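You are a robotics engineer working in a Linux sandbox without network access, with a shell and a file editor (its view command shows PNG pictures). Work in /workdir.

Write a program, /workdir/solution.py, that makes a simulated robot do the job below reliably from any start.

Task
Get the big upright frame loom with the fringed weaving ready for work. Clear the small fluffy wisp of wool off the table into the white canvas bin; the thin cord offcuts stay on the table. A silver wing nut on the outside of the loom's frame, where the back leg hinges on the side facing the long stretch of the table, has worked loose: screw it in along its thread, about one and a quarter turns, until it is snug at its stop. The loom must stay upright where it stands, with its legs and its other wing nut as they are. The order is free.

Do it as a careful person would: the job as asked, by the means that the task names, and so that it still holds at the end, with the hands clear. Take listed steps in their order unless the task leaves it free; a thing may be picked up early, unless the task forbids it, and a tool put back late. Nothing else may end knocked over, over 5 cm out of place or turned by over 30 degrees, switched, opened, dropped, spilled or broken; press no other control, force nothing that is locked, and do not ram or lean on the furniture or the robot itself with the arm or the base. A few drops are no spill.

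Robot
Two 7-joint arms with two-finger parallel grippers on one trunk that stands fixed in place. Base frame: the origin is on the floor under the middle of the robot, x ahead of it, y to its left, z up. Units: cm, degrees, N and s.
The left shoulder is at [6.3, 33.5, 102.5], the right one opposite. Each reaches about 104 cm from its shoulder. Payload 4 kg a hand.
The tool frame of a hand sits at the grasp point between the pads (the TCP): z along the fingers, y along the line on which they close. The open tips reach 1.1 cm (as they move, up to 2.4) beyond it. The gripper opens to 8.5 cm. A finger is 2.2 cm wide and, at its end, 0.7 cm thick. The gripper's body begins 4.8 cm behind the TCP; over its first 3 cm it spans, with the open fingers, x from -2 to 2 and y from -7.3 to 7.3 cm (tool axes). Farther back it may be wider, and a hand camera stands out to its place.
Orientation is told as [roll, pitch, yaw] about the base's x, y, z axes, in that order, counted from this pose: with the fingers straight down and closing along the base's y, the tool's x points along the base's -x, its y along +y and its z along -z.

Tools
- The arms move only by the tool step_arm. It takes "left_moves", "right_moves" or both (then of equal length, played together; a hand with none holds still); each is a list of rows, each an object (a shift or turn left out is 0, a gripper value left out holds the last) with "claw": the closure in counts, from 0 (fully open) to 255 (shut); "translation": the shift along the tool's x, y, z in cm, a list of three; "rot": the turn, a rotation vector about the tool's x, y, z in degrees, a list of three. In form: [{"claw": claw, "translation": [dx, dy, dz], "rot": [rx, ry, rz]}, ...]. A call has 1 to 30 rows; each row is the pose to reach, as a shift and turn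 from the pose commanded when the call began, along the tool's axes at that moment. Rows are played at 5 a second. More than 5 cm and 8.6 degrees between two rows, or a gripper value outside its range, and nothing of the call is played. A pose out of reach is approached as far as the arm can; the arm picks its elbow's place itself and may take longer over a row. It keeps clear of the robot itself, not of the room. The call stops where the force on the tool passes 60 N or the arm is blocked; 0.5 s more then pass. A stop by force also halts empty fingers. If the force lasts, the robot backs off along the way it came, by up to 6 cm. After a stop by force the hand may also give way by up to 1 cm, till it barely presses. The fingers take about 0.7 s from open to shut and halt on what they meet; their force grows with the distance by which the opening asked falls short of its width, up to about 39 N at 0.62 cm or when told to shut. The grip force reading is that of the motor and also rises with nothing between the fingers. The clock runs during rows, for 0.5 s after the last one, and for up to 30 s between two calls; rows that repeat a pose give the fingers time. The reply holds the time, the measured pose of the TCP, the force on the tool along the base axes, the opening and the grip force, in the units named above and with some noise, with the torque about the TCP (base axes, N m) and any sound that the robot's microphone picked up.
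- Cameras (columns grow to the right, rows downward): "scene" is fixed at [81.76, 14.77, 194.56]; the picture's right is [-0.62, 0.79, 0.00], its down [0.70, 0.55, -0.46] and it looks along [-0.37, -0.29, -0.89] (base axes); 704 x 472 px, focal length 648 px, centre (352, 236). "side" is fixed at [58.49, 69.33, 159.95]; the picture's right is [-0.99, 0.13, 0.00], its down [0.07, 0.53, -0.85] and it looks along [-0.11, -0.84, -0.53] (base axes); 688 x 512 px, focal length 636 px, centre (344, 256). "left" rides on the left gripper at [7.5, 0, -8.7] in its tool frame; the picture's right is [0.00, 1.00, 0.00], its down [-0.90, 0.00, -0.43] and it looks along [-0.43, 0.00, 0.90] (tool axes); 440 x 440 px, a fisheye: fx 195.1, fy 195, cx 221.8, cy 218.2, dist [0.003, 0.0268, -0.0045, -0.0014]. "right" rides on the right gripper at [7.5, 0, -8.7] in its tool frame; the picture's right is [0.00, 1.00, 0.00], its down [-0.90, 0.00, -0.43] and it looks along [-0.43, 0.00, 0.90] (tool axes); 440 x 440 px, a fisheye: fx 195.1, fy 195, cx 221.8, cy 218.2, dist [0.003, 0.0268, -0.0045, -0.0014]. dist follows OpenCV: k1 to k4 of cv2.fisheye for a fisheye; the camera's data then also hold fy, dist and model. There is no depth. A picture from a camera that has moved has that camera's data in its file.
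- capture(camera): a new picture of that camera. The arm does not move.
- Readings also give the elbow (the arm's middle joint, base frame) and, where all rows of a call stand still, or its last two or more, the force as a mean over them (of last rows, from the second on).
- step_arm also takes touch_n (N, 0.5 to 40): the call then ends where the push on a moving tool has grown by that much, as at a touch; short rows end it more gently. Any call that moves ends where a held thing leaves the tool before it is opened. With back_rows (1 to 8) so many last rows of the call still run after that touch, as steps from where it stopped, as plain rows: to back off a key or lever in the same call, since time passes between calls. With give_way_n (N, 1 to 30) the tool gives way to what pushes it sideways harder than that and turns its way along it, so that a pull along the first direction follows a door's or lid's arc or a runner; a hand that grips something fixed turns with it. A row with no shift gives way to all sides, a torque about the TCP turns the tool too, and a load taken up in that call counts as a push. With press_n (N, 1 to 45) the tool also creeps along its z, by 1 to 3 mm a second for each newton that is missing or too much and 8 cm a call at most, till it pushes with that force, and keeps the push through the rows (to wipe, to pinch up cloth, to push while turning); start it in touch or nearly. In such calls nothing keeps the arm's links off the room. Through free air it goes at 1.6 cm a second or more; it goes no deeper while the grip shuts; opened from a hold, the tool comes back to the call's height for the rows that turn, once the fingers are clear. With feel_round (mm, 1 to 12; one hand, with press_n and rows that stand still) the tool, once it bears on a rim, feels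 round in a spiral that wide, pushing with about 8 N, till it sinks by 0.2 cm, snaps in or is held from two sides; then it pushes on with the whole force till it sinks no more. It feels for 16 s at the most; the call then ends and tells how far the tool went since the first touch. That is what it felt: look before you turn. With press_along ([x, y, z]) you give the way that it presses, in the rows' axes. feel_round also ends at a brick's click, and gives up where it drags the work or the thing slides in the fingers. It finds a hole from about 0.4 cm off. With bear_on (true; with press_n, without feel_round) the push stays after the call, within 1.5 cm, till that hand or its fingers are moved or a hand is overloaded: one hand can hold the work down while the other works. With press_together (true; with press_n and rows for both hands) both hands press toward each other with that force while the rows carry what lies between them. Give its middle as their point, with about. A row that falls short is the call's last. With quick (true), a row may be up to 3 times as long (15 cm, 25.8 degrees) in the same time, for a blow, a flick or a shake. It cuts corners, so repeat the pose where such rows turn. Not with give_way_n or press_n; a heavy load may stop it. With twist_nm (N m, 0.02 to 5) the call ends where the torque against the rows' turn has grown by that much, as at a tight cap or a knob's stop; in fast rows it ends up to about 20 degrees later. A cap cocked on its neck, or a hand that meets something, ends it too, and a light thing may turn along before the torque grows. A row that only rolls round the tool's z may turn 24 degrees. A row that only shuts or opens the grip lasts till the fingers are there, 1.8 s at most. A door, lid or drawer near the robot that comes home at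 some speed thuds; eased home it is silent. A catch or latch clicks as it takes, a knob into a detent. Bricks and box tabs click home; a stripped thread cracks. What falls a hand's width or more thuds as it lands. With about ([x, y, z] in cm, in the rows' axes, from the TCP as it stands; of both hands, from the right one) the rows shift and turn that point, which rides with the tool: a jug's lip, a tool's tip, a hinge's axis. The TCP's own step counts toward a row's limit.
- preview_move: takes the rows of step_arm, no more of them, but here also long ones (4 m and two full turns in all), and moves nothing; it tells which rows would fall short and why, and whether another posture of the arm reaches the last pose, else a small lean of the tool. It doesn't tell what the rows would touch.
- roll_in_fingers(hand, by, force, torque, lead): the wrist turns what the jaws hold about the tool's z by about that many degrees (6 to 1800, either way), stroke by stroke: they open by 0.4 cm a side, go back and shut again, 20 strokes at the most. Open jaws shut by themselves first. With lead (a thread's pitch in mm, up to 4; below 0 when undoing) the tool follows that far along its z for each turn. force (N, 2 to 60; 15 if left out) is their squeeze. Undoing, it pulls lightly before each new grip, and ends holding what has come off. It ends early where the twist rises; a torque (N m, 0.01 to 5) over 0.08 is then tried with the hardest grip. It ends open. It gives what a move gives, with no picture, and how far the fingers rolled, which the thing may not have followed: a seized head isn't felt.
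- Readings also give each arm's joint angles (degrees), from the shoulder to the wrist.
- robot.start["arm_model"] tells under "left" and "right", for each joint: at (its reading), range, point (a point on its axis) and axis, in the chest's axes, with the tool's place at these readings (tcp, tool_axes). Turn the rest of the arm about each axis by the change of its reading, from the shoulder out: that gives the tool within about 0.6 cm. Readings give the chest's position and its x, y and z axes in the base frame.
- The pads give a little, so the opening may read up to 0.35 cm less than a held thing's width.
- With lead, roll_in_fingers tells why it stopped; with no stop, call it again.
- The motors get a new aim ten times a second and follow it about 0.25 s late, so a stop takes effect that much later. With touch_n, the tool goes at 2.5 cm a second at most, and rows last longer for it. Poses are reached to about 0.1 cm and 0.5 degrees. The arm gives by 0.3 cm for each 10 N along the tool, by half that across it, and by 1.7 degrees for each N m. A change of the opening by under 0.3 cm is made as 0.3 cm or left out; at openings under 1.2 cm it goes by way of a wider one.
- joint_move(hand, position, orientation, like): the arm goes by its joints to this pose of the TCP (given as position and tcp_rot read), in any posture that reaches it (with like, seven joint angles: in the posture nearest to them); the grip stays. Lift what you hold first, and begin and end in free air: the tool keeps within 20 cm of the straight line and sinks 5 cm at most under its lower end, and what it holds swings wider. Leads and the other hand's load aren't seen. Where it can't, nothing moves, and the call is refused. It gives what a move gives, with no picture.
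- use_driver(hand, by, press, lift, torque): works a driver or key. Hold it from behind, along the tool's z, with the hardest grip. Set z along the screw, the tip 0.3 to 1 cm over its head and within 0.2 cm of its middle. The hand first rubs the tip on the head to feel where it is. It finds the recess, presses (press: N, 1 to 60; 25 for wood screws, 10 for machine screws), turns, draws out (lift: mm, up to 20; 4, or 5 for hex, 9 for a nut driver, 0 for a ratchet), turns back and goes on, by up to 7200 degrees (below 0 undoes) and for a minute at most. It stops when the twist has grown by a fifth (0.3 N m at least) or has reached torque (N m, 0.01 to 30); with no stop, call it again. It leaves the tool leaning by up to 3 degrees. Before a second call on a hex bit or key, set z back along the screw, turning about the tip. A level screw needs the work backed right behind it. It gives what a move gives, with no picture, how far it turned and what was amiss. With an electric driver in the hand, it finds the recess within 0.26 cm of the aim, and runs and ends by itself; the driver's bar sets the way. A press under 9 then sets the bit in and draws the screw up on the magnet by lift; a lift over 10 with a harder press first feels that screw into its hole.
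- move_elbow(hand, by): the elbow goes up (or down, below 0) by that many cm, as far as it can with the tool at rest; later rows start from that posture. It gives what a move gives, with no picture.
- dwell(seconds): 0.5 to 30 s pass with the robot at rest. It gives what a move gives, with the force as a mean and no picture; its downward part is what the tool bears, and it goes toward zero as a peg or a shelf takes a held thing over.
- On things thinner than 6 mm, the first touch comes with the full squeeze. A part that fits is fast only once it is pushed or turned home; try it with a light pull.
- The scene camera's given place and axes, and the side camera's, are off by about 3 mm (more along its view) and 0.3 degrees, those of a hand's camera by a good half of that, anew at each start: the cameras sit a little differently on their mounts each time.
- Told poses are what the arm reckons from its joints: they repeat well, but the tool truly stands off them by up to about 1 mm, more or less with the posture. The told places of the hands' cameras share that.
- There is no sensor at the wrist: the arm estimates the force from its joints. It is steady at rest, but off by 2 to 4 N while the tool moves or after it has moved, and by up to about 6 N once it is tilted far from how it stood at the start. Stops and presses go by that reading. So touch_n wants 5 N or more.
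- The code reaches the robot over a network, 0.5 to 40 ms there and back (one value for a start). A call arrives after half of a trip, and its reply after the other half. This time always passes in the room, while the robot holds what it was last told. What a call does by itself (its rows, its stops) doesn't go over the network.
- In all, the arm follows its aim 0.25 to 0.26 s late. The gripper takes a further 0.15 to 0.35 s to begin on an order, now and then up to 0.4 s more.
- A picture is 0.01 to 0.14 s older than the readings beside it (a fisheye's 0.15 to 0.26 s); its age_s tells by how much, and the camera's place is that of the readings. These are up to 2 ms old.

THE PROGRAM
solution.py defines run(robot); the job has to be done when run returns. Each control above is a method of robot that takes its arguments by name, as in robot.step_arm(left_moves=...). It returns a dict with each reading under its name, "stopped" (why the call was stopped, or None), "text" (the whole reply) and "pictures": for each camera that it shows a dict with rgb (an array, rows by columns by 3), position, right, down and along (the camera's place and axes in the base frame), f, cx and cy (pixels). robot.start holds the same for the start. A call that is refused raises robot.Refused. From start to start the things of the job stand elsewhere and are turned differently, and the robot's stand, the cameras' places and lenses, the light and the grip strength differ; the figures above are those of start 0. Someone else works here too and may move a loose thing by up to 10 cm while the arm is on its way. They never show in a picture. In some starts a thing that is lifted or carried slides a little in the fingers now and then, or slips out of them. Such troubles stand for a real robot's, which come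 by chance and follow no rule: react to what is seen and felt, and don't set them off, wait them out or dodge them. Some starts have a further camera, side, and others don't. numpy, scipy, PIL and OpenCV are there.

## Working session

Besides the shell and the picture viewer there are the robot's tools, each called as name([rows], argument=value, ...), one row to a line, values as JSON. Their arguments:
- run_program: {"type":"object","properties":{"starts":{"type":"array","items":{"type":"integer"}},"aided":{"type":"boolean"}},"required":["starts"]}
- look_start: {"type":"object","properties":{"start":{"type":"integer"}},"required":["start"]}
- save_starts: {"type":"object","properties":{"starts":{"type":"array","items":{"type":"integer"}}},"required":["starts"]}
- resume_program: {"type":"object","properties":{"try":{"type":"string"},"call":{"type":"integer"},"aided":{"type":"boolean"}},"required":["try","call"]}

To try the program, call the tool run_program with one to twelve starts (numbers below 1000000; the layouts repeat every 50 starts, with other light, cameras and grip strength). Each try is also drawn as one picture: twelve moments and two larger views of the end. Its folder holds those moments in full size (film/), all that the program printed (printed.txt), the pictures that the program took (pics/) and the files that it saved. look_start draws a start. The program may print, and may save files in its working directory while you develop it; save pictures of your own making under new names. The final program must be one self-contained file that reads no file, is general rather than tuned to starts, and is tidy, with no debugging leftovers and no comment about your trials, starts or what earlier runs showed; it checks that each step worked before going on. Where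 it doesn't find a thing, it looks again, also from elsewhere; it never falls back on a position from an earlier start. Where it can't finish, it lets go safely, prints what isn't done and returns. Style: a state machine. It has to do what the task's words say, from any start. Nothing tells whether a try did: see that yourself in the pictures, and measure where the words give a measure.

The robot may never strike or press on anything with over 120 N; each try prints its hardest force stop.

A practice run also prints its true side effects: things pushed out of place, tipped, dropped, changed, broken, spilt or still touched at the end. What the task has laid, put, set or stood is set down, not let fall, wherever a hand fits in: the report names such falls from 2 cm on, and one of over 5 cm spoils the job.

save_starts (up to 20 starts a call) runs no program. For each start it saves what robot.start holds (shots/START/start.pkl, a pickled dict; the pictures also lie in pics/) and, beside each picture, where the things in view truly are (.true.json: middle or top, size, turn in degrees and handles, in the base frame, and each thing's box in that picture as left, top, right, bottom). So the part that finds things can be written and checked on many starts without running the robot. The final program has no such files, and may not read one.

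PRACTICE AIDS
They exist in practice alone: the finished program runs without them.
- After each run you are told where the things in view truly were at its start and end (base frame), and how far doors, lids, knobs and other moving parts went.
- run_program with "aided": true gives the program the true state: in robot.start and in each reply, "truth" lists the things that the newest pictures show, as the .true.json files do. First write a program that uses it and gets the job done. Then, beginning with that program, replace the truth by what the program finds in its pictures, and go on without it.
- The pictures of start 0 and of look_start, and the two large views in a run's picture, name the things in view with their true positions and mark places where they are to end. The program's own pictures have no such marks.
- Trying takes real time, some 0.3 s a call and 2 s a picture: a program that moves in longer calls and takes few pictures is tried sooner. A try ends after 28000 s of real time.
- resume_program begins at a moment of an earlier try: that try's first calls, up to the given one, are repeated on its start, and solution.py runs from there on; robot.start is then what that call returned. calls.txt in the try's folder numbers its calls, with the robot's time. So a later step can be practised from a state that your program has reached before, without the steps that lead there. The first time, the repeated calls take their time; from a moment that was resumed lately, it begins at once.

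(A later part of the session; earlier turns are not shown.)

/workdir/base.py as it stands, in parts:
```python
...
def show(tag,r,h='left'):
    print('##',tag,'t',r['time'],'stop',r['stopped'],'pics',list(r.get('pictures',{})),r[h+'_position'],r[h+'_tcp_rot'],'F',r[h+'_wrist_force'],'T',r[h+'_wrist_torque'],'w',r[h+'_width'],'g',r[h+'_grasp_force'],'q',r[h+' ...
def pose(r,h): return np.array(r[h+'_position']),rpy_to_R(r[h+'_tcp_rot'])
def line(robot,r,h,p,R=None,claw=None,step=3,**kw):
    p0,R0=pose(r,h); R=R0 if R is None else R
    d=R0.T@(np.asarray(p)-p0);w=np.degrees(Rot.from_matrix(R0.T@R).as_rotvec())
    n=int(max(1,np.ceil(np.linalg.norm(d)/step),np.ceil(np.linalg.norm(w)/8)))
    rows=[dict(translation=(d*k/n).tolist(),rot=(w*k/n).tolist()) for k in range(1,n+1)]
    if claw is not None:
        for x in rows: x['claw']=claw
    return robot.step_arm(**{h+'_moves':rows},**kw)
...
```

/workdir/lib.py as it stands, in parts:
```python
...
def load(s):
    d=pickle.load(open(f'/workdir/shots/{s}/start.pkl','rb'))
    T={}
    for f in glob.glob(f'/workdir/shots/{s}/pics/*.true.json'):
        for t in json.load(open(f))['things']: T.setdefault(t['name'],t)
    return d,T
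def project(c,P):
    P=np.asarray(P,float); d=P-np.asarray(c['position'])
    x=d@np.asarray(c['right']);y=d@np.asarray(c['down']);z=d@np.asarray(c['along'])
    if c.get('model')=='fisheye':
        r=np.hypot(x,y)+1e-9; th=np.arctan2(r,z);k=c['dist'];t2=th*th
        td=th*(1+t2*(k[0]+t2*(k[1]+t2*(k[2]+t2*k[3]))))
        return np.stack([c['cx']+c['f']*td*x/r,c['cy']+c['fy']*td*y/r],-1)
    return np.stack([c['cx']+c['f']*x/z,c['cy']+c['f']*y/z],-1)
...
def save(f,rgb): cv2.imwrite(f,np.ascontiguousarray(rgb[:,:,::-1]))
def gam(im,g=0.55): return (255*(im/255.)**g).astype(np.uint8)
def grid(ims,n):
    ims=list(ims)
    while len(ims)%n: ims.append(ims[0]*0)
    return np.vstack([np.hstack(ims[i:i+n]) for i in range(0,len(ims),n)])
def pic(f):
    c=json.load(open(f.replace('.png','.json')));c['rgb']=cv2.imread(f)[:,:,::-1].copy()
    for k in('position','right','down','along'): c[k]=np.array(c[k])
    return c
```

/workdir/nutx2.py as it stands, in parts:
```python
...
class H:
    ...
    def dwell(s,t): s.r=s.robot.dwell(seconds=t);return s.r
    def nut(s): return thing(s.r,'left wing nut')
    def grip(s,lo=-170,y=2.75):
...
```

```bash
cd /workdir; for d in $(ls -d runs/* | tail -2); do echo $d; cat $d/log.txt | tr -d ',()[]'; done; python3 -c "
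from lib import *
fs=sorted(glob.glob('$d/pics/*right.png'))[1:]
save('/tmp/a.png',grid([pic(f)['rgb'] for f in fs],4))"
```

```text
runs/010_start0
shut 15.6  450.0 56.4 -23.8 112.8 47.9 64.0 -24.9 95.0 51.8 -47.5 102.8 -90.0 0 p 56.31 -21.51 112.76 F -3.8 1.7 -1.0 T 0.39 w 0.88 g 39.2 q7 -23.8
up 17.5  449.9 54.7 -23.8 113.4 45.3 61.6 -24.4 95.3 51.0 -47.6 103.1 -88.0 1 p 54.63 -21.53 113.46 F -0.5 5.1 -8.3 T 0.27 w 0.83 g 39.2 q7 -22.3
at 21.5  449.8 55.5 -23.8 113.1 46.9 62.8 -24.6 95.2 51.4 -47.6 103.0 -89.0 0 p 55.46 -21.53 113.12 F -1.6 4.6 -5.2 T 0.31 w 0.83 g 38.3 q7 -22.9
open 24.7  449.8 56.9 -23.7 112.1 52.5 65.3 -24.7 94.6 52.2 -47.5 102.3 -89.0 2 p 55.45 -21.51 113.11 F -2.5 2.6 -1.1 T 0.37 w 3.17 g 0.1 q7 -23.0
shut 30.1  449.8 56.9 -23.8 112.1 52.5 65.3 -24.7 94.6 52.2 -47.5 102.3 -89.0 2 p 56.88 -21.59 112.0 F -3.9 3.0 -1.3 T 0.32 w 0.88 g 38.4 q7 -21.1
up 32.2  450.0 55.1 -23.9 113.4 45.3 62.1 -24.8 95.3 50.9 -47.6 103.1 -89.0 1 p 55.05 -21.7 113.31 F -1.2 1.5 -8.3 T 0.23 w 0.83 g 38.5 q7 -20.2
at 36.2  450.0 55.9 -23.9 113.0 46.6 63.3 -24.9 95.1 51.3 -47.6 103.0 -90.0 1 p 55.84 -21.59 112.94 F -1.0 4.5 -0.7 T 0.26 w 0.83 g 38.9 q7 -20.7
open 39.0  450.0 55.8 -23.8 112.9 47.2 63.4 -24.9 95.0 51.3 -47.5 102.9 -90.0 0 p 55.89 -21.66 112.93 F -0.7 2.6 0.1 T 0.26 w 3.17 g 0.1 q7 -20.8
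shut 44.6  450.0 56.0 -23.8 112.7 48.2 63.7 -24.8 95.0 51.4 -47.5 102.8 -90.0 0 p 55.89 -21.56 112.76 F 1.4 2.7 0.3 T 0.26 w 0.88 g 38.4 q7 -23.7
up 45.5  449.9 55.4 -23.9 113.1 46.6 62.7 -24.8 95.2 51.1 -47.6 103.0 -89.0 0 p 55.34 -21.69 113.17 F -1.5 2.4 -9.3 T 0.32 w 0.88 g 38.0 q7 -23.9
at 49.5  449.8 56.4 -23.8 112.7 48.6 64.2 -25.0 94.9 51.6 -47.5 102.7 -90.0 0 p 56.3 -21.6 112.7 F -0.9 3.6 -3.7 T 0.41 w 0.88 g 38.0 q7 -24.4
open 52.4  449.8 56.4 -23.8 112.7 48.6 64.2 -25.0 94.9 51.6 -47.5 102.7 -90.0 0 p 56.32 -21.61 112.8 F -1.4 1.5 -0.4 T 0.5 w 3.2 g 0.1 q7 -24.6
runs/010_start1
in 18.9  450.0 51.4 -18.8 112.8 120.0 51.4 -66.2 112.8 48.0 59.0 -19.9 95.0 48.0 59.0 -65.2 95.0 46.8 -42.5 102.8 -90.0 0 p 51.45 -11.3 112.79 F -0.2 1.0 -1.2 T 0.21 w 8.53 g 0.0 q7 -15.5
hold 20.1  450.0 51.4 -18.8 112.8 120.0 51.4 -66.2 112.8 48.0 59.0 -19.9 95.0 48.0 59.0 -65.2 95.0 46.8 -42.5 102.8 -90.0 0 p 51.45 -11.32 112.78 F -0.2 0.9 -1.1 T 0.21 w 8.53 g 0.0 q7 -15.5
shut 27.0  450.0 51.4 -18.8 112.8 48.0 59.0 -19.9 95.0 48.0 59.0 -65.2 95.0 46.8 -42.5 102.8 -90.0 0 p 51.28 -16.59 112.77 F -4.0 1.3 -0.6 T 0.33 w 0.89 g 30.3 q7 -14.8
turn 32.3  279.8 51.4 -18.8 112.8 48.0 59.0 -19.9 95.0 48.0 59.0 -65.2 95.0 46.8 -42.5 102.8 -90.0 0 p 51.29 -16.48 112.77 F -2.2 3.7 -2.3 T 0.24 w 0.84 g 30.8 q7 169.8
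open 35.0  279.8 51.4 -18.8 112.8 48.0 59.0 -19.8 95.0 48.0 59.0 -65.1 95.0 46.8 -42.5 102.8 -90.0 0 p 51.44 -16.55 112.8 F 0.8 0.9 -2.8 T 0.2 w 3.21 g 0.1 q7 169.5
shut 43.7  279.8 51.4 -18.8 112.8 48.0 59.0 -19.8 95.0 48.0 59.0 -65.1 95.0 46.8 -42.5 102.8 -90.0 0 p 51.27 -16.58 112.8 F -2.9 1.8 -0.8 T 0.21 w 0.89 g 30.7 q7 -24.7
turn 49.0  111.0 51.4 -18.8 112.8 48.1 59.1 -19.9 95.0 48.1 59.0 -65.2 95.0 46.7 -42.5 102.8 -90.0 0 p 51.31 -16.47 112.74 F -3.2 3.0 -1.9 T 0.19 w 0.84 g 31.3 q7 159.3
open 51.9  110.9 51.4 -18.8 112.8 48.1 59.1 -19.9 95.0 48.1 59.0 -65.2 95.0 46.7 -42.5 102.8 -90.0 0 p 51.38 -16.55 112.82 F 0.1 2.1 -2.1 T 0.16 w 3.21 g 0.0 q7 159.8
shut 60.8  110.9 51.4 -18.8 112.8 48.1 59.1 -19.9 95.0 48.1 59.0 -65.2 95.0 46.7 -42.5 102.8 -90.0 0 p 51.31 -16.61 112.77 F -2.7 0.8 -0.5 T 0.25 w 0.89 g 30.9 q7 -35.7
turn 63.0  68.1 51.4 -18.8 112.8 48.1 59.1 -19.9 95.0 48.1 59.0 -65.2 95.0 46.7 -42.5 102.8 -90.0 0 p 51.31 -16.47 112.77 F -2.6 2.2 -1.1 T 0.51 w 0.84 g 30.6 q7 23.3
turn8 64.0  60.4 51.4 -18.8 112.8 48.1 59.1 -19.9 95.0 48.1 59.0 -65.2 95.0 46.7 -42.5 102.8 -90.0 0 p 51.31 -16.47 112.76 F -3.6 3.3 -0.4 T 0.39 w 0.84 g 30.7 q7 31.4
turn8 64.9  52.5 51.4 -18.8 112.8 48.1 59.1 -19.9 95.0 48.1 59.0 -65.2 95.0 46.7 -42.5 102.8 -90.0 0 p 51.31 -16.47 112.76 F -3.8 2.2 -0.8 T 0.32 w 0.84 g 30.9 q7 39.3
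turn8 65.8  44.5 51.4 -18.8 112.8 48.1 59.1 -19.9 95.0 48.1 59.0 -65.2 95.0 46.7 -42.5 102.8 -90.0 0 p 51.31 -16.46 112.76 F -3.1 3.1 -1.1 T 0.44 w 0.84 g 30.4 q7 47.3
turn8 66.8  36.6 51.4 -18.8 112.8 48.1 59.1 -19.9 95.0 48.1 59.0 -65.2 95.0 46.7 -42.5 102.8 -90.0 0 p 51.31 -16.46 112.75 F -3.0 3.8 -2.6 T 0.59 w 0.84 g 30.9 q7 55.2
turn8 67.8  28.8 51.4 -18.8 112.8 48.1 59.1 -19.9 95.0 48.1 59.0 -65.2 95.0 46.7 -42.5 102.8 -90.0 0 p 51.31 -16.46 112.75 F -4.0 2.2 -2.4 T 0.69 w 0.84 g 30.6 q7 63.2
turn8 68.7  21.0 51.4 -18.8 112.8 48.1 59.1 -19.9 95.0 48.1 59.0 -65.2 95.0 46.7 -42.5 102.8 -90.0 0 p 51.31 -16.46 112.74 F -3.7 3.5 -1.6 T 0.69 w 0.89 g 30.7 q7 71.0
turn8 69.7  13.3 51.4 -18.8 112.8 48.1 59.1 -19.9 95.0 48.1 59.0 -65.2 95.0 46.7 -42.5 102.8 -90.0 0 p 51.32 -16.46 112.73 F -4.1 2.9 -2.1 T 0.87 w 0.89 g 30.6 q7 78.9
turn8 70.7  5.3 51.4 -18.8 112.8 48.1 59.1 -19.9 95.0 48.1 59.0 -65.2 95.0 46.7 -42.5 102.8 -90.0 0 p 51.32 -16.46 112.74 F -4.4 2.9 -1.6 T 0.7 w 0.89 g 30.7 q7 86.8
turn8 71.6  -0.2 51.4 -18.8 112.8 48.1 59.1 -19.9 95.0 48.1 59.0 -65.2 95.0 46.7 -42.5 102.8 -90.0 0 p 51.31 -16.47 112.73 F -4.0 3.7 -0.6 T 0.99 w 0.97 g 30.7 q7 94.5
over5 72.5  -0.2 51.4 -18.8 112.8 48.1 59.1 -19.9 95.0 48.1 59.0 -65.2 95.0 46.7 -42.5 102.8 -90.0 0 p 51.36 -16.47 112.75 F -2.7 3.8 -1.6 T 1.12 w 1.16 g 30.9 q7 99.2
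over5 73.5  -0.2 51.4 -18.8 112.8 48.1 59.1 -19.9 95.0 48.1 59.0 -65.2 95.0 46.7 -42.5 102.8 -90.0 0 p 51.37 -16.5 112.77 F -2.8 4.0 -0.6 T 1.15 w 1.35 g 30.4 q7 104.2
ease 74.6  -0.2 51.4 -18.8 112.8 48.1 59.1 -19.9 95.0 48.1 59.0 -65.2 95.0 46.7 -42.5 102.8 -90.0 0 p 51.35 -16.53 112.76 F -2.9 2.5 -2.8 T 0.63 w 0.89 g 30.7 q7 93.3
open 77.2  -0.1 51.4 -18.8 112.7 48.1 59.1 -19.9 95.0 48.1 59.0 -65.2 95.0 46.7 -42.5 102.8 -90.0 0 p 51.4 -16.55 112.8 F 0.3 1.5 -2.4 T 0.2 w 3.16 g 0.0 q7 93.8
out 79.4  -0.1 51.4 -18.8 112.7 48.1 59.1 -19.9 95.0 48.1 59.0 -65.2 95.0 46.7 -42.5 102.8 -90.0 0 p 51.42 -12.57 112.82 F -0.7 1.1 -3.3 T 0.11 w 3.16 g 0.1 q7 93.5
right open 80.3  -0.1 51.4 -18.8 112.7 48.1 59.1 -19.9 95.0 48.1 59.0 -65.2 95.0 46.7 -42.5 102.8 -90.0 0 p 51.4 -12.56 112.81 F -0.7 1.2 -3.2 T 0.11 w 3.16 g 0.1 q7 93.5
right out 84.8  -0.0 51.4 -18.8 112.7 48.1 59.1 -19.9 95.0 48.1 59.0 -65.2 95.0 46.7 -42.5 102.8 -90.0 0 p 51.39 -12.56 112.81 F -1.1 1.4 -2.6 T 0.14 w 3.16 g 0.1 q7 93.5
```

View /tmp/a.png

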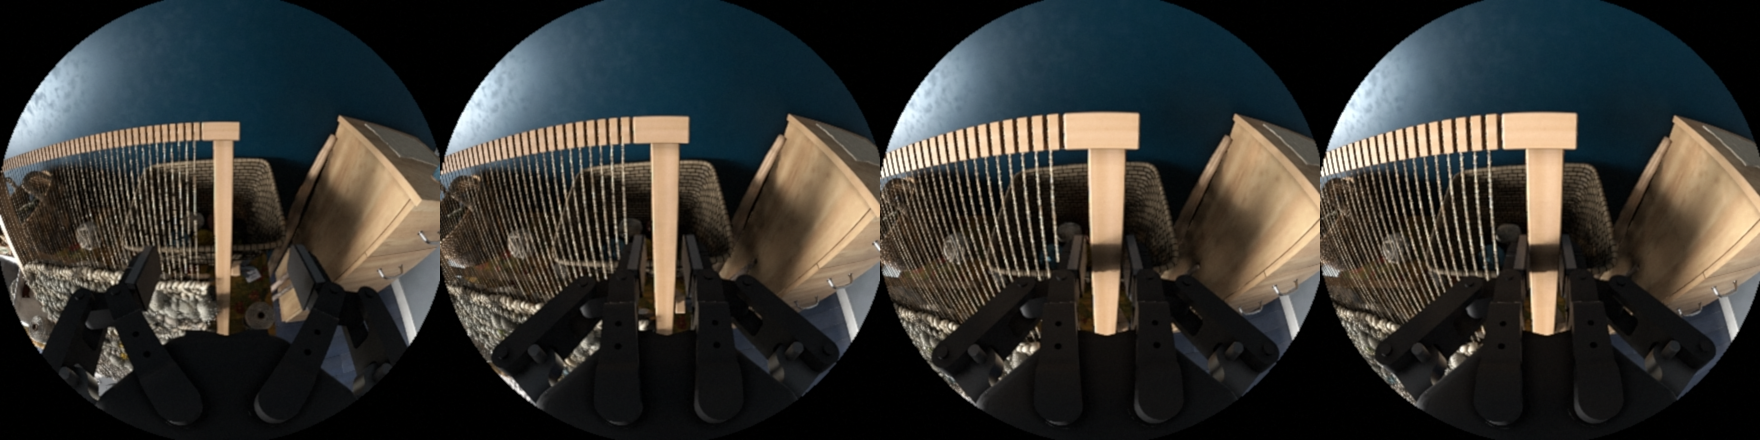

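```bash
cd /workdir; cat > sweep.py <<'E'
from lib import *
views=[]
for s in range(40):
    d,T=load(s);n=np.array(T['left wing nut']['pivot'])*[1,1,0]
    c=dict(d['pictures']['scene']);c['position']=c['position']-n
    g=np.log(c['rgb'].astype(np.float32)+8);g=g-cv2.GaussianBlur(g,(0,0),12)*.8;c['rgb']=cv2.GaussianBlur(g,(0,0),1.2)
    views.append(c)
s=.4;x0,y0=-25,-75;nx,ny=210,340
i,j=np.meshgrid(np.arange(ny),np.arange(nx));zs=np.arange(74,133,1.)
C=[]
for z in zs:
    P=np.stack([x0+j*s,y0+i*s,z+0*i],-1);L=[]
    for c in views:
        m=project(c,P).astype(np.float32)
        L.append(cv2.remap(c['rgb'],m[...,0],m[...,1],cv2.INTER_LINEAR,borderValue=(np.nan,)*3))
    L=np.array(L);ok=~np.isnan(L[...,0]);n=ok.sum(0);L=np.nan_to_num(L)
    mu=L.sum(0)/np.maximum(n,1)[...,None]
    v=(np.abs(L-mu).sum(-1)*ok).sum(0)/np.maximum(n-1,1);v[n<4]=3
    tex=(np.abs(L).sum(-1)*ok).sum(0)/np.maximum(n,1)
    C.append(cv2.GaussianBlur(v.astype(np.float32),(0,0),1.5))
H=zs[np.argmin(C,0)];np.save('H.npy',H)
im=cv2.applyColorMap(((H-74)/58*255).astype(np.uint8),cv2.COLORMAP_TURBO);im=cv2.resize(im,None,fx=5,fy=5,interpolation=cv2.INTER_NEAREST)
for x in range(-20,60,10):
    r=int((x-x0)/s*5); cv2.line(im,(0,r),(1700,r),(255,255,255)); cv2.putText(im,str(x),(2,r-2),0,.5,(255,255,255))
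for y in range(-70,61,10):
    r=int((y-y0)/s*5); cv2.line(im,(r,0),(r,1050),(255,255,255)); cv2.putText(im,str(y),(r+2,14),0,.5,(255,255,255))
for k,z in enumerate(range(75,131,5)):
    col=cv2.applyColorMap(np.uint8([[(z-74)/58*255]]),cv2.COLORMAP_TURBO)[0,0].tolist();cv2.rectangle(im,(k*50,1020),(k*50+50,1050),col,-1);cv2.putText(im,str(z),(k*50+5,1040),0,.5,(0,0,0))
cv2.imwrite('/tmp/a.png',im)
E
time python3 sweep.py
```

```text
real	0m17.932s
user	0m13.874s
sys	0m2.216s
```

View /tmp/a.png

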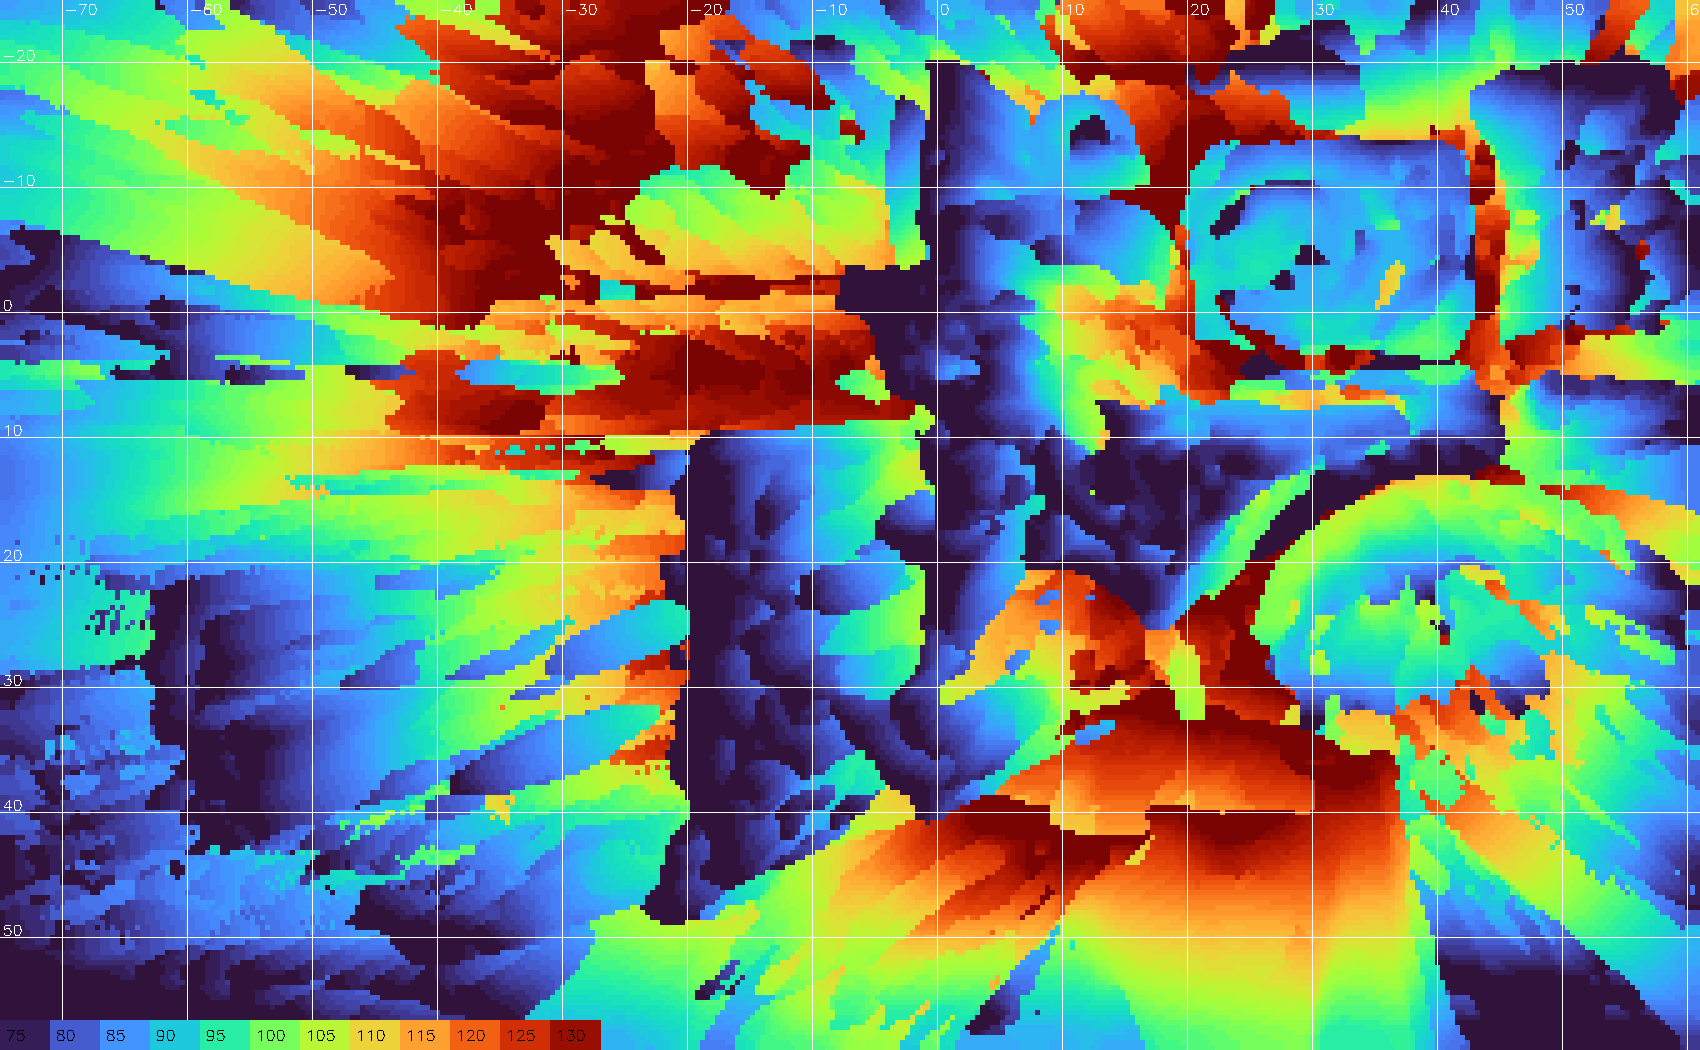

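```bash
cd /workdir; cat > focus.py <<'E'
from lib import *
import sys
views=[]
for s in range(40):
    d,T=load(s);n=np.array(T['left wing nut']['pivot'])*[1,1,0]
    c=dict(d['pictures']['scene']);c['position']=c['position']-n
    g=(c['rgb'].astype(np.float32)/255)**.55;c['rgb']=g/g.mean()*.45
    views.append(c)
def foc(z,x0,y0,nx,ny,s):
    i,j=np.meshgrid(np.arange(ny),np.arange(nx))
    P=np.stack([x0+j*s,y0+i*s,z+0*i],-1);L=[]
    for c in views:
        m=project(c,P).astype(np.float32)
        L.append(cv2.remap(c['rgb'],m[...,0],m[...,1],cv2.INTER_LINEAR,borderValue=(np.nan,)*3))
    im=np.nan_to_num(np.nanmean(np.array(L),0));im=(np.clip(im*1.3,0,1)*255).astype(np.uint8)
    for x in range(-20,70,10):
        r=int((x-x0)/s); cv2.line(im,(0,r),(ny,r),(255,255,0)); cv2.putText(im,str(x),(2,r-2),0,.4,(255,255,0))
    for y in range(-80,81,10):
        r=int((y-y0)/s); cv2.line(im,(r,0),(r,nx),(255,255,0)); cv2.putText(im,str(y),(r+2,14),0,.4,(255,255,0))
    cv2.putText(im,'z=%g'%z,(30,40),0,.7,(0,255,255),2)
    return im
if __name__=='__main__':
    ims=[foc(z,8,12,330,400,.15) for z in (100,103,106,110)]+[foc(z,8,-70,330,400,.15) for z in (97,100,103,106)]+[foc(z,18,0,330,400,.06) for z in (79,81,84,86)]
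    save('/tmp/a.png',grid(ims,4))
E
python3 focus.py 2>/dev/null
```

```text
(no output)
```

View /tmp/a.png

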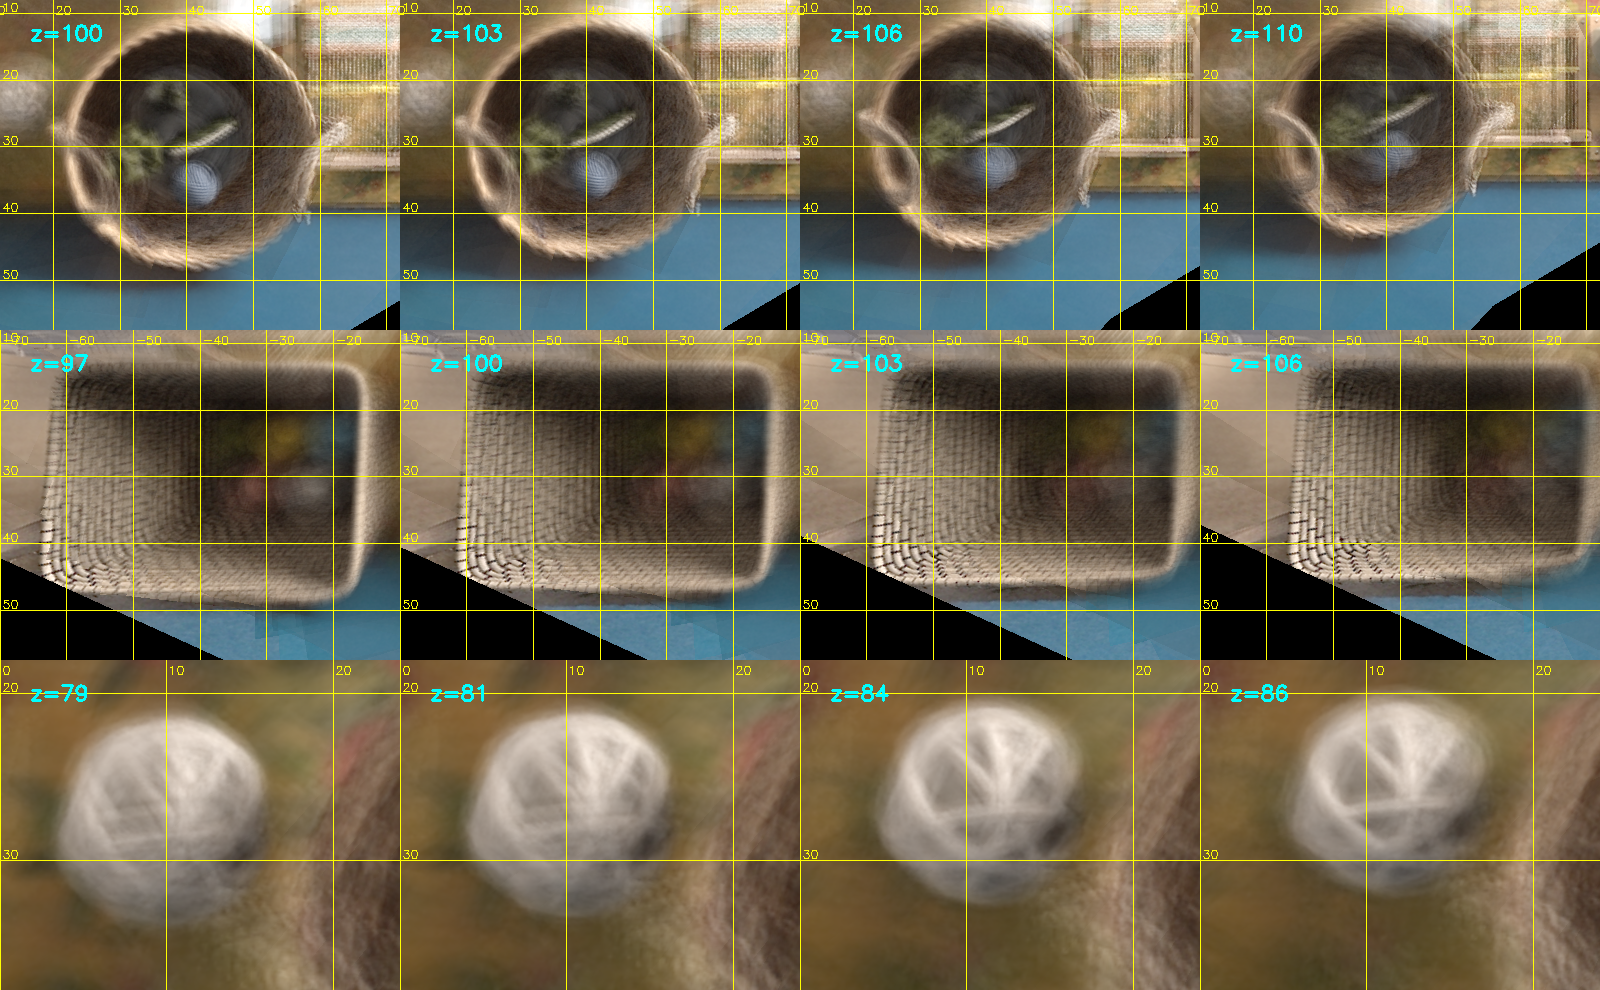

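```bash
cd /workdir; cat > wire.py <<'E'
from lib import *
t=np.linspace(0,2*np.pi,80)
def circ(x,y,z,r): return np.stack([x+r*np.cos(t),y+r*np.sin(t),z+0*t],-1)
def rect(x0,x1,y0,y1,z): 
    c=np.array([[x0,y0,z],[x1,y0,z],[x1,y1,z],[x0,y1,z],[x0,y0,z]],float);return np.vstack([np.linspace(c[i],c[i+1],10) for i in range(4)])
W=[circ(30,40.5,101,18.5),circ(30,40.5,88,19),circ(30,40.5,75,16),rect(13,49,-63,-15,98),rect(18,44,-57,-21,75),circ(27.3,10.1,81,6),
   np.array([[27,21,90],[27,21,104],[29,27,111],[37,29,111],[39,24,101]]),rect(-15.15,6.55,19.05,45.15,98),np.array([[50,-60,75],[50,60,75]]),np.array([[50,0,75],[50,0,130]])]
ims=[]
for s in (3,21,11,32,13,9):
    d,T=load(s);n=np.array(T['left wing nut']['pivot'])*[1,1,0];c=d['pictures']['side']
    im=gam(c['rgb'],.55).copy()
    for w in W: cv2.polylines(im,[(project(c,w+n)*8).astype(np.int32)],False,(0,255,255),1,cv2.LINE_AA,3)
    ims.append(im[:512,:660]);print(c['position']-n)
save('/tmp/a.png',grid(ims,3))
E
python3 wire.py
```

```text
[-37.11  98.59 197.77]
[ -9.44 -34.68 181.49]
[-14.72 -37.72 179.73]
[-26.52 -38.93 175.83]
[-16.48 -38.72 167.28]
[ 30.11  72.46 176.87]
```

View /tmp/a.png

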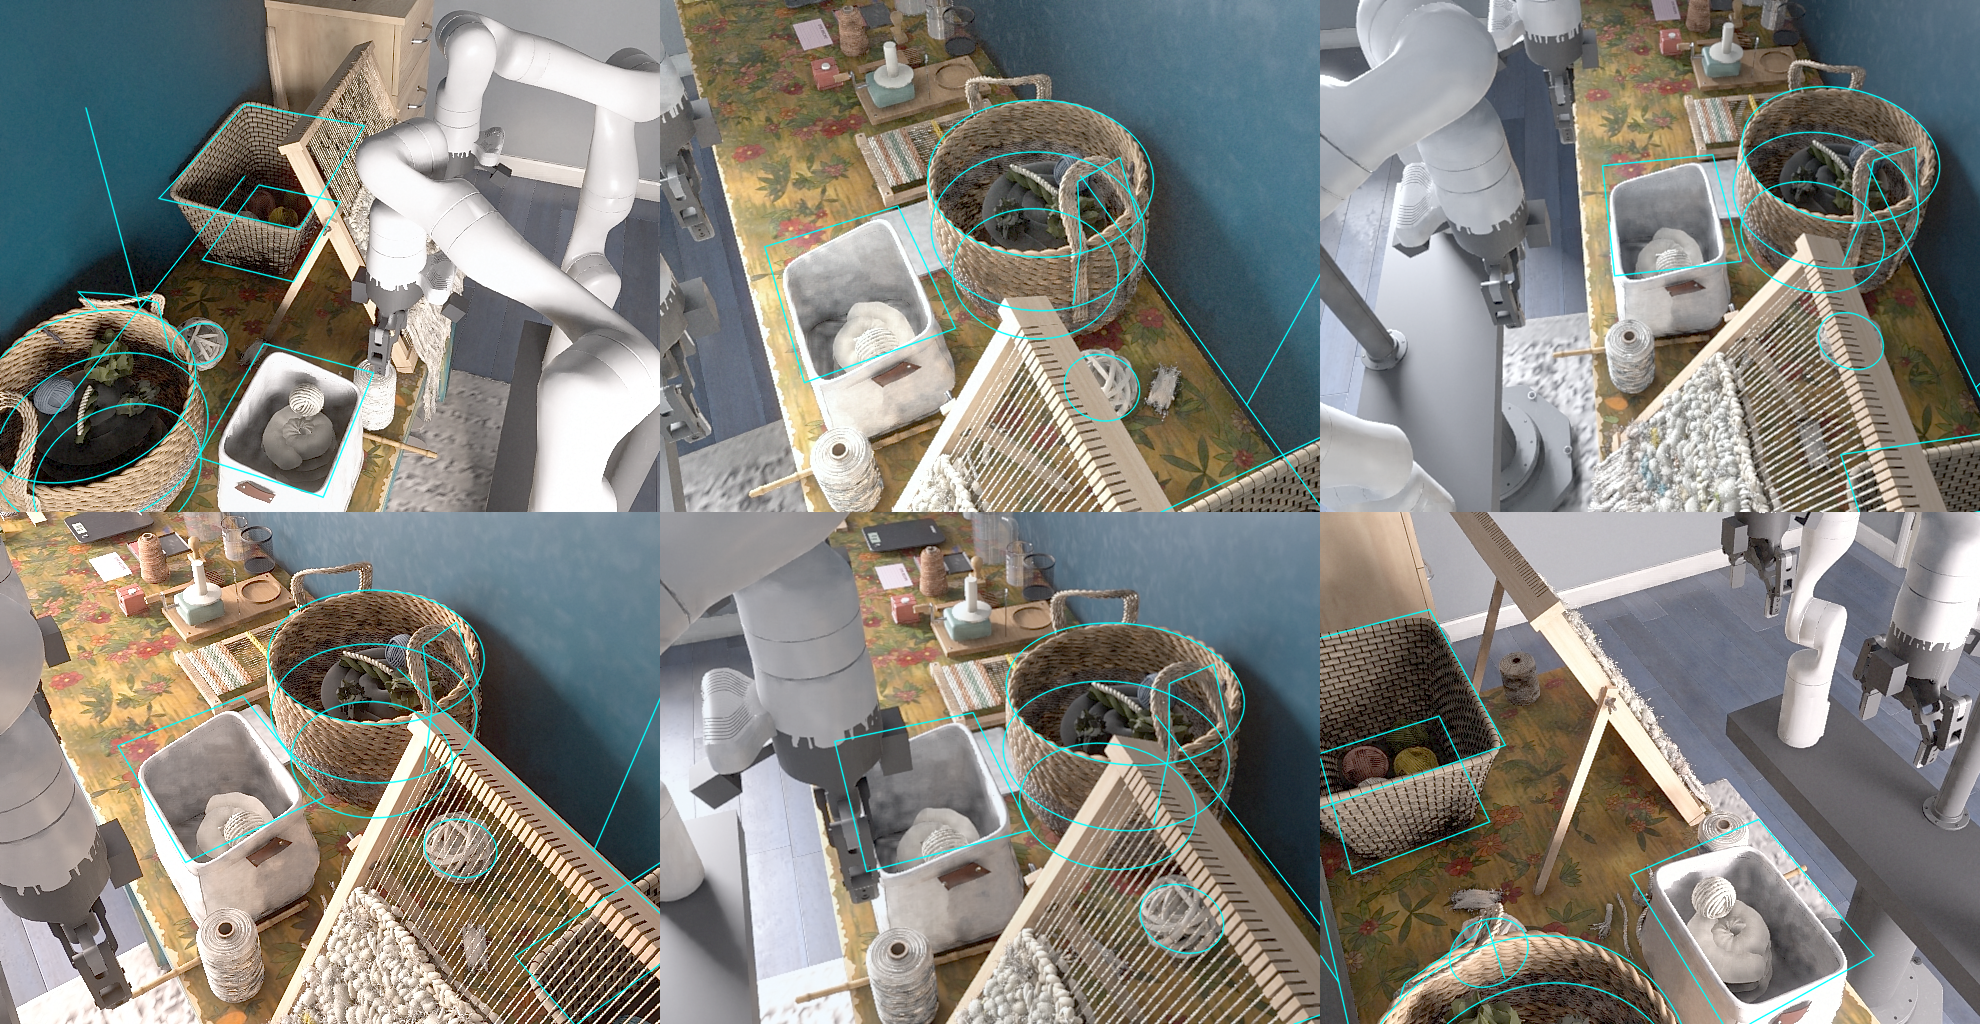

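```bash
cd /workdir; ls; cat lib.py kin.py; ls runs | tail -20
```

```text
H.npy
base.py
focus.py
kin.py
lib.py
mont.py
nutx.py
nutx2.py
pics
runs
shots
solution.py
start0
sweep.py
tab.py
wire.py
import pickle,json,glob,numpy as np,cv2
def load(s):
    d=pickle.load(open(f'/workdir/shots/{s}/start.pkl','rb'))
    T={}
    for f in glob.glob(f'/workdir/shots/{s}/pics/*.true.json'):
        for t in json.load(open(f))['things']: T.setdefault(t['name'],t)
    return d,T
def project(c,P):
    P=np.asarray(P,float); d=P-np.asarray(c['position'])
    x=d@np.asarray(c['right']);y=d@np.asarray(c['down']);z=d@np.asarray(c['along'])
    if c.get('model')=='fisheye':
        r=np.hypot(x,y)+1e-9; th=np.arctan2(r,z);k=c['dist'];t2=th*th
        td=th*(1+t2*(k[0]+t2*(k[1]+t2*(k[2]+t2*k[3]))))
        return np.stack([c['cx']+c['f']*td*x/r,c['cy']+c['fy']*td*y/r],-1)
    return np.stack([c['cx']+c['f']*x/z,c['cy']+c['f']*y/z],-1)
def ray(c,uv):
    uv=np.asarray(uv,float)
    a=(uv[...,0]-c['cx'])/c['f'];b=(uv[...,1]-c['cy'])/c.get('fy',c['f'])
    if c.get('model')=='fisheye':
        td=np.hypot(a,b)+1e-12;th=td.copy();k=c['dist']
        for _ in range(12):
            t2=th*th; th=td/(1+t2*(k[0]+t2*(k[1]+t2*(k[2]+t2*k[3]))))
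        s=np.sin(th)/td; a,b,z=a*s,b*s,np.cos(th)
    else: z=np.ones_like(a)
    v=a[...,None]*np.asarray(c['right'])+b[...,None]*np.asarray(c['down'])+z[...,None]*np.asarray(c['along'])
    return v/np.linalg.norm(v,axis=-1,keepdims=True)
def ortho(c,o,u,v,nu,nv):
    i,j=np.meshgrid(np.arange(nu),np.arange(nv))
    P=np.asarray(o,float)+i[...,None]*np.asarray(u,float)+j[...,None]*np.asarray(v,float)
    m=project(c,P).astype(np.float32)
    return cv2.remap(c['rgb'],m[...,0],m[...,1],cv2.INTER_CUBIC)
def save(f,rgb): cv2.imwrite(f,np.ascontiguousarray(rgb[:,:,::-1]))
def gam(im,g=0.55): return (255*(im/255.)**g).astype(np.uint8)
def grid(ims,n):
    ims=list(ims)
    while len(ims)%n: ims.append(ims[0]*0)
    return np.vstack([np.hstack(ims[i:i+n]) for i in range(0,len(ims),n)])
def pic(f):
    c=json.load(open(f.replace('.png','.json')));c['rgb']=cv2.imread(f)[:,:,::-1].copy()
    for k in('position','right','down','along'): c[k]=np.array(c[k])
    return c
import numpy as np
from scipy.spatial.transform import Rotation as Rot
DOWN=np.diag([-1.,1.,-1.])
def rpy_to_R(r): return Rot.from_euler('xyz',r,degrees=True).as_matrix()@DOWN
def R_to_rpy(R): return Rot.from_matrix(R@DOWN.T).as_euler('xyz',degrees=True)
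def frame(z,x):
    z=np.asarray(z,float);z=z/np.linalg.norm(z);x=np.asarray(x,float);x=x-z*(x@z);x/=np.linalg.norm(x)
    return np.column_stack([x,np.cross(z,x),z])
class Arm:
    def __init__(s,start,hand):
        m=start['arm_model'][hand];C=np.array(start['chest axes']).T;c=np.array(start['chest position'])
        s.at=np.array(m['at']);s.lim=np.array(m['range'])
        s.pt=np.array(m['point'])@C.T+c;s.ax=np.array(m['axis'])@C.T;s.ax/=np.linalg.norm(s.ax,axis=1)[:,None]
        s.tcp=C@np.array(m['tcp'])+c;s.R=C@np.array(m['tool_axes']).T
    def fk(s,q):
        R=np.eye(3);t=np.zeros(3);P=[];A=[]
        for i in range(7):
            P.append(R@s.pt[i]+t);A.append(R@s.ax[i])
            r=Rot.from_rotvec(s.ax[i]*np.radians(q[i]-s.at[i])).as_matrix()
            t=t+R@(s.pt[i]-r@s.pt[i]);R=R@r
        return R@s.tcp+t,R@s.R,np.array(P),np.array(A)
    def ik(s,p,R,q,it=60):
        q=np.array(q,float)
        for _ in range(it):
            tp,tR,P,A=s.fk(q)
            e=np.r_[p-tp,20*Rot.from_matrix(R@tR.T).as_rotvec()]
            if np.linalg.norm(e)<0.01: break
            J=np.vstack([np.cross(A,tp-P).T,20*A.T])
            dq=J.T@np.linalg.solve(J@J.T+4*np.eye(6),e)
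            dq*=min(1,.3/np.abs(dq).max())
            q=np.clip(q+np.degrees(dq),s.lim[:,0],s.lim[:,1])
        return q,np.linalg.norm(e)
003_start0
004_start0
005_start0
006_start0
007_start0
007_start1
007_start2
008_start9
009_start7
010_start0
010_start1
```

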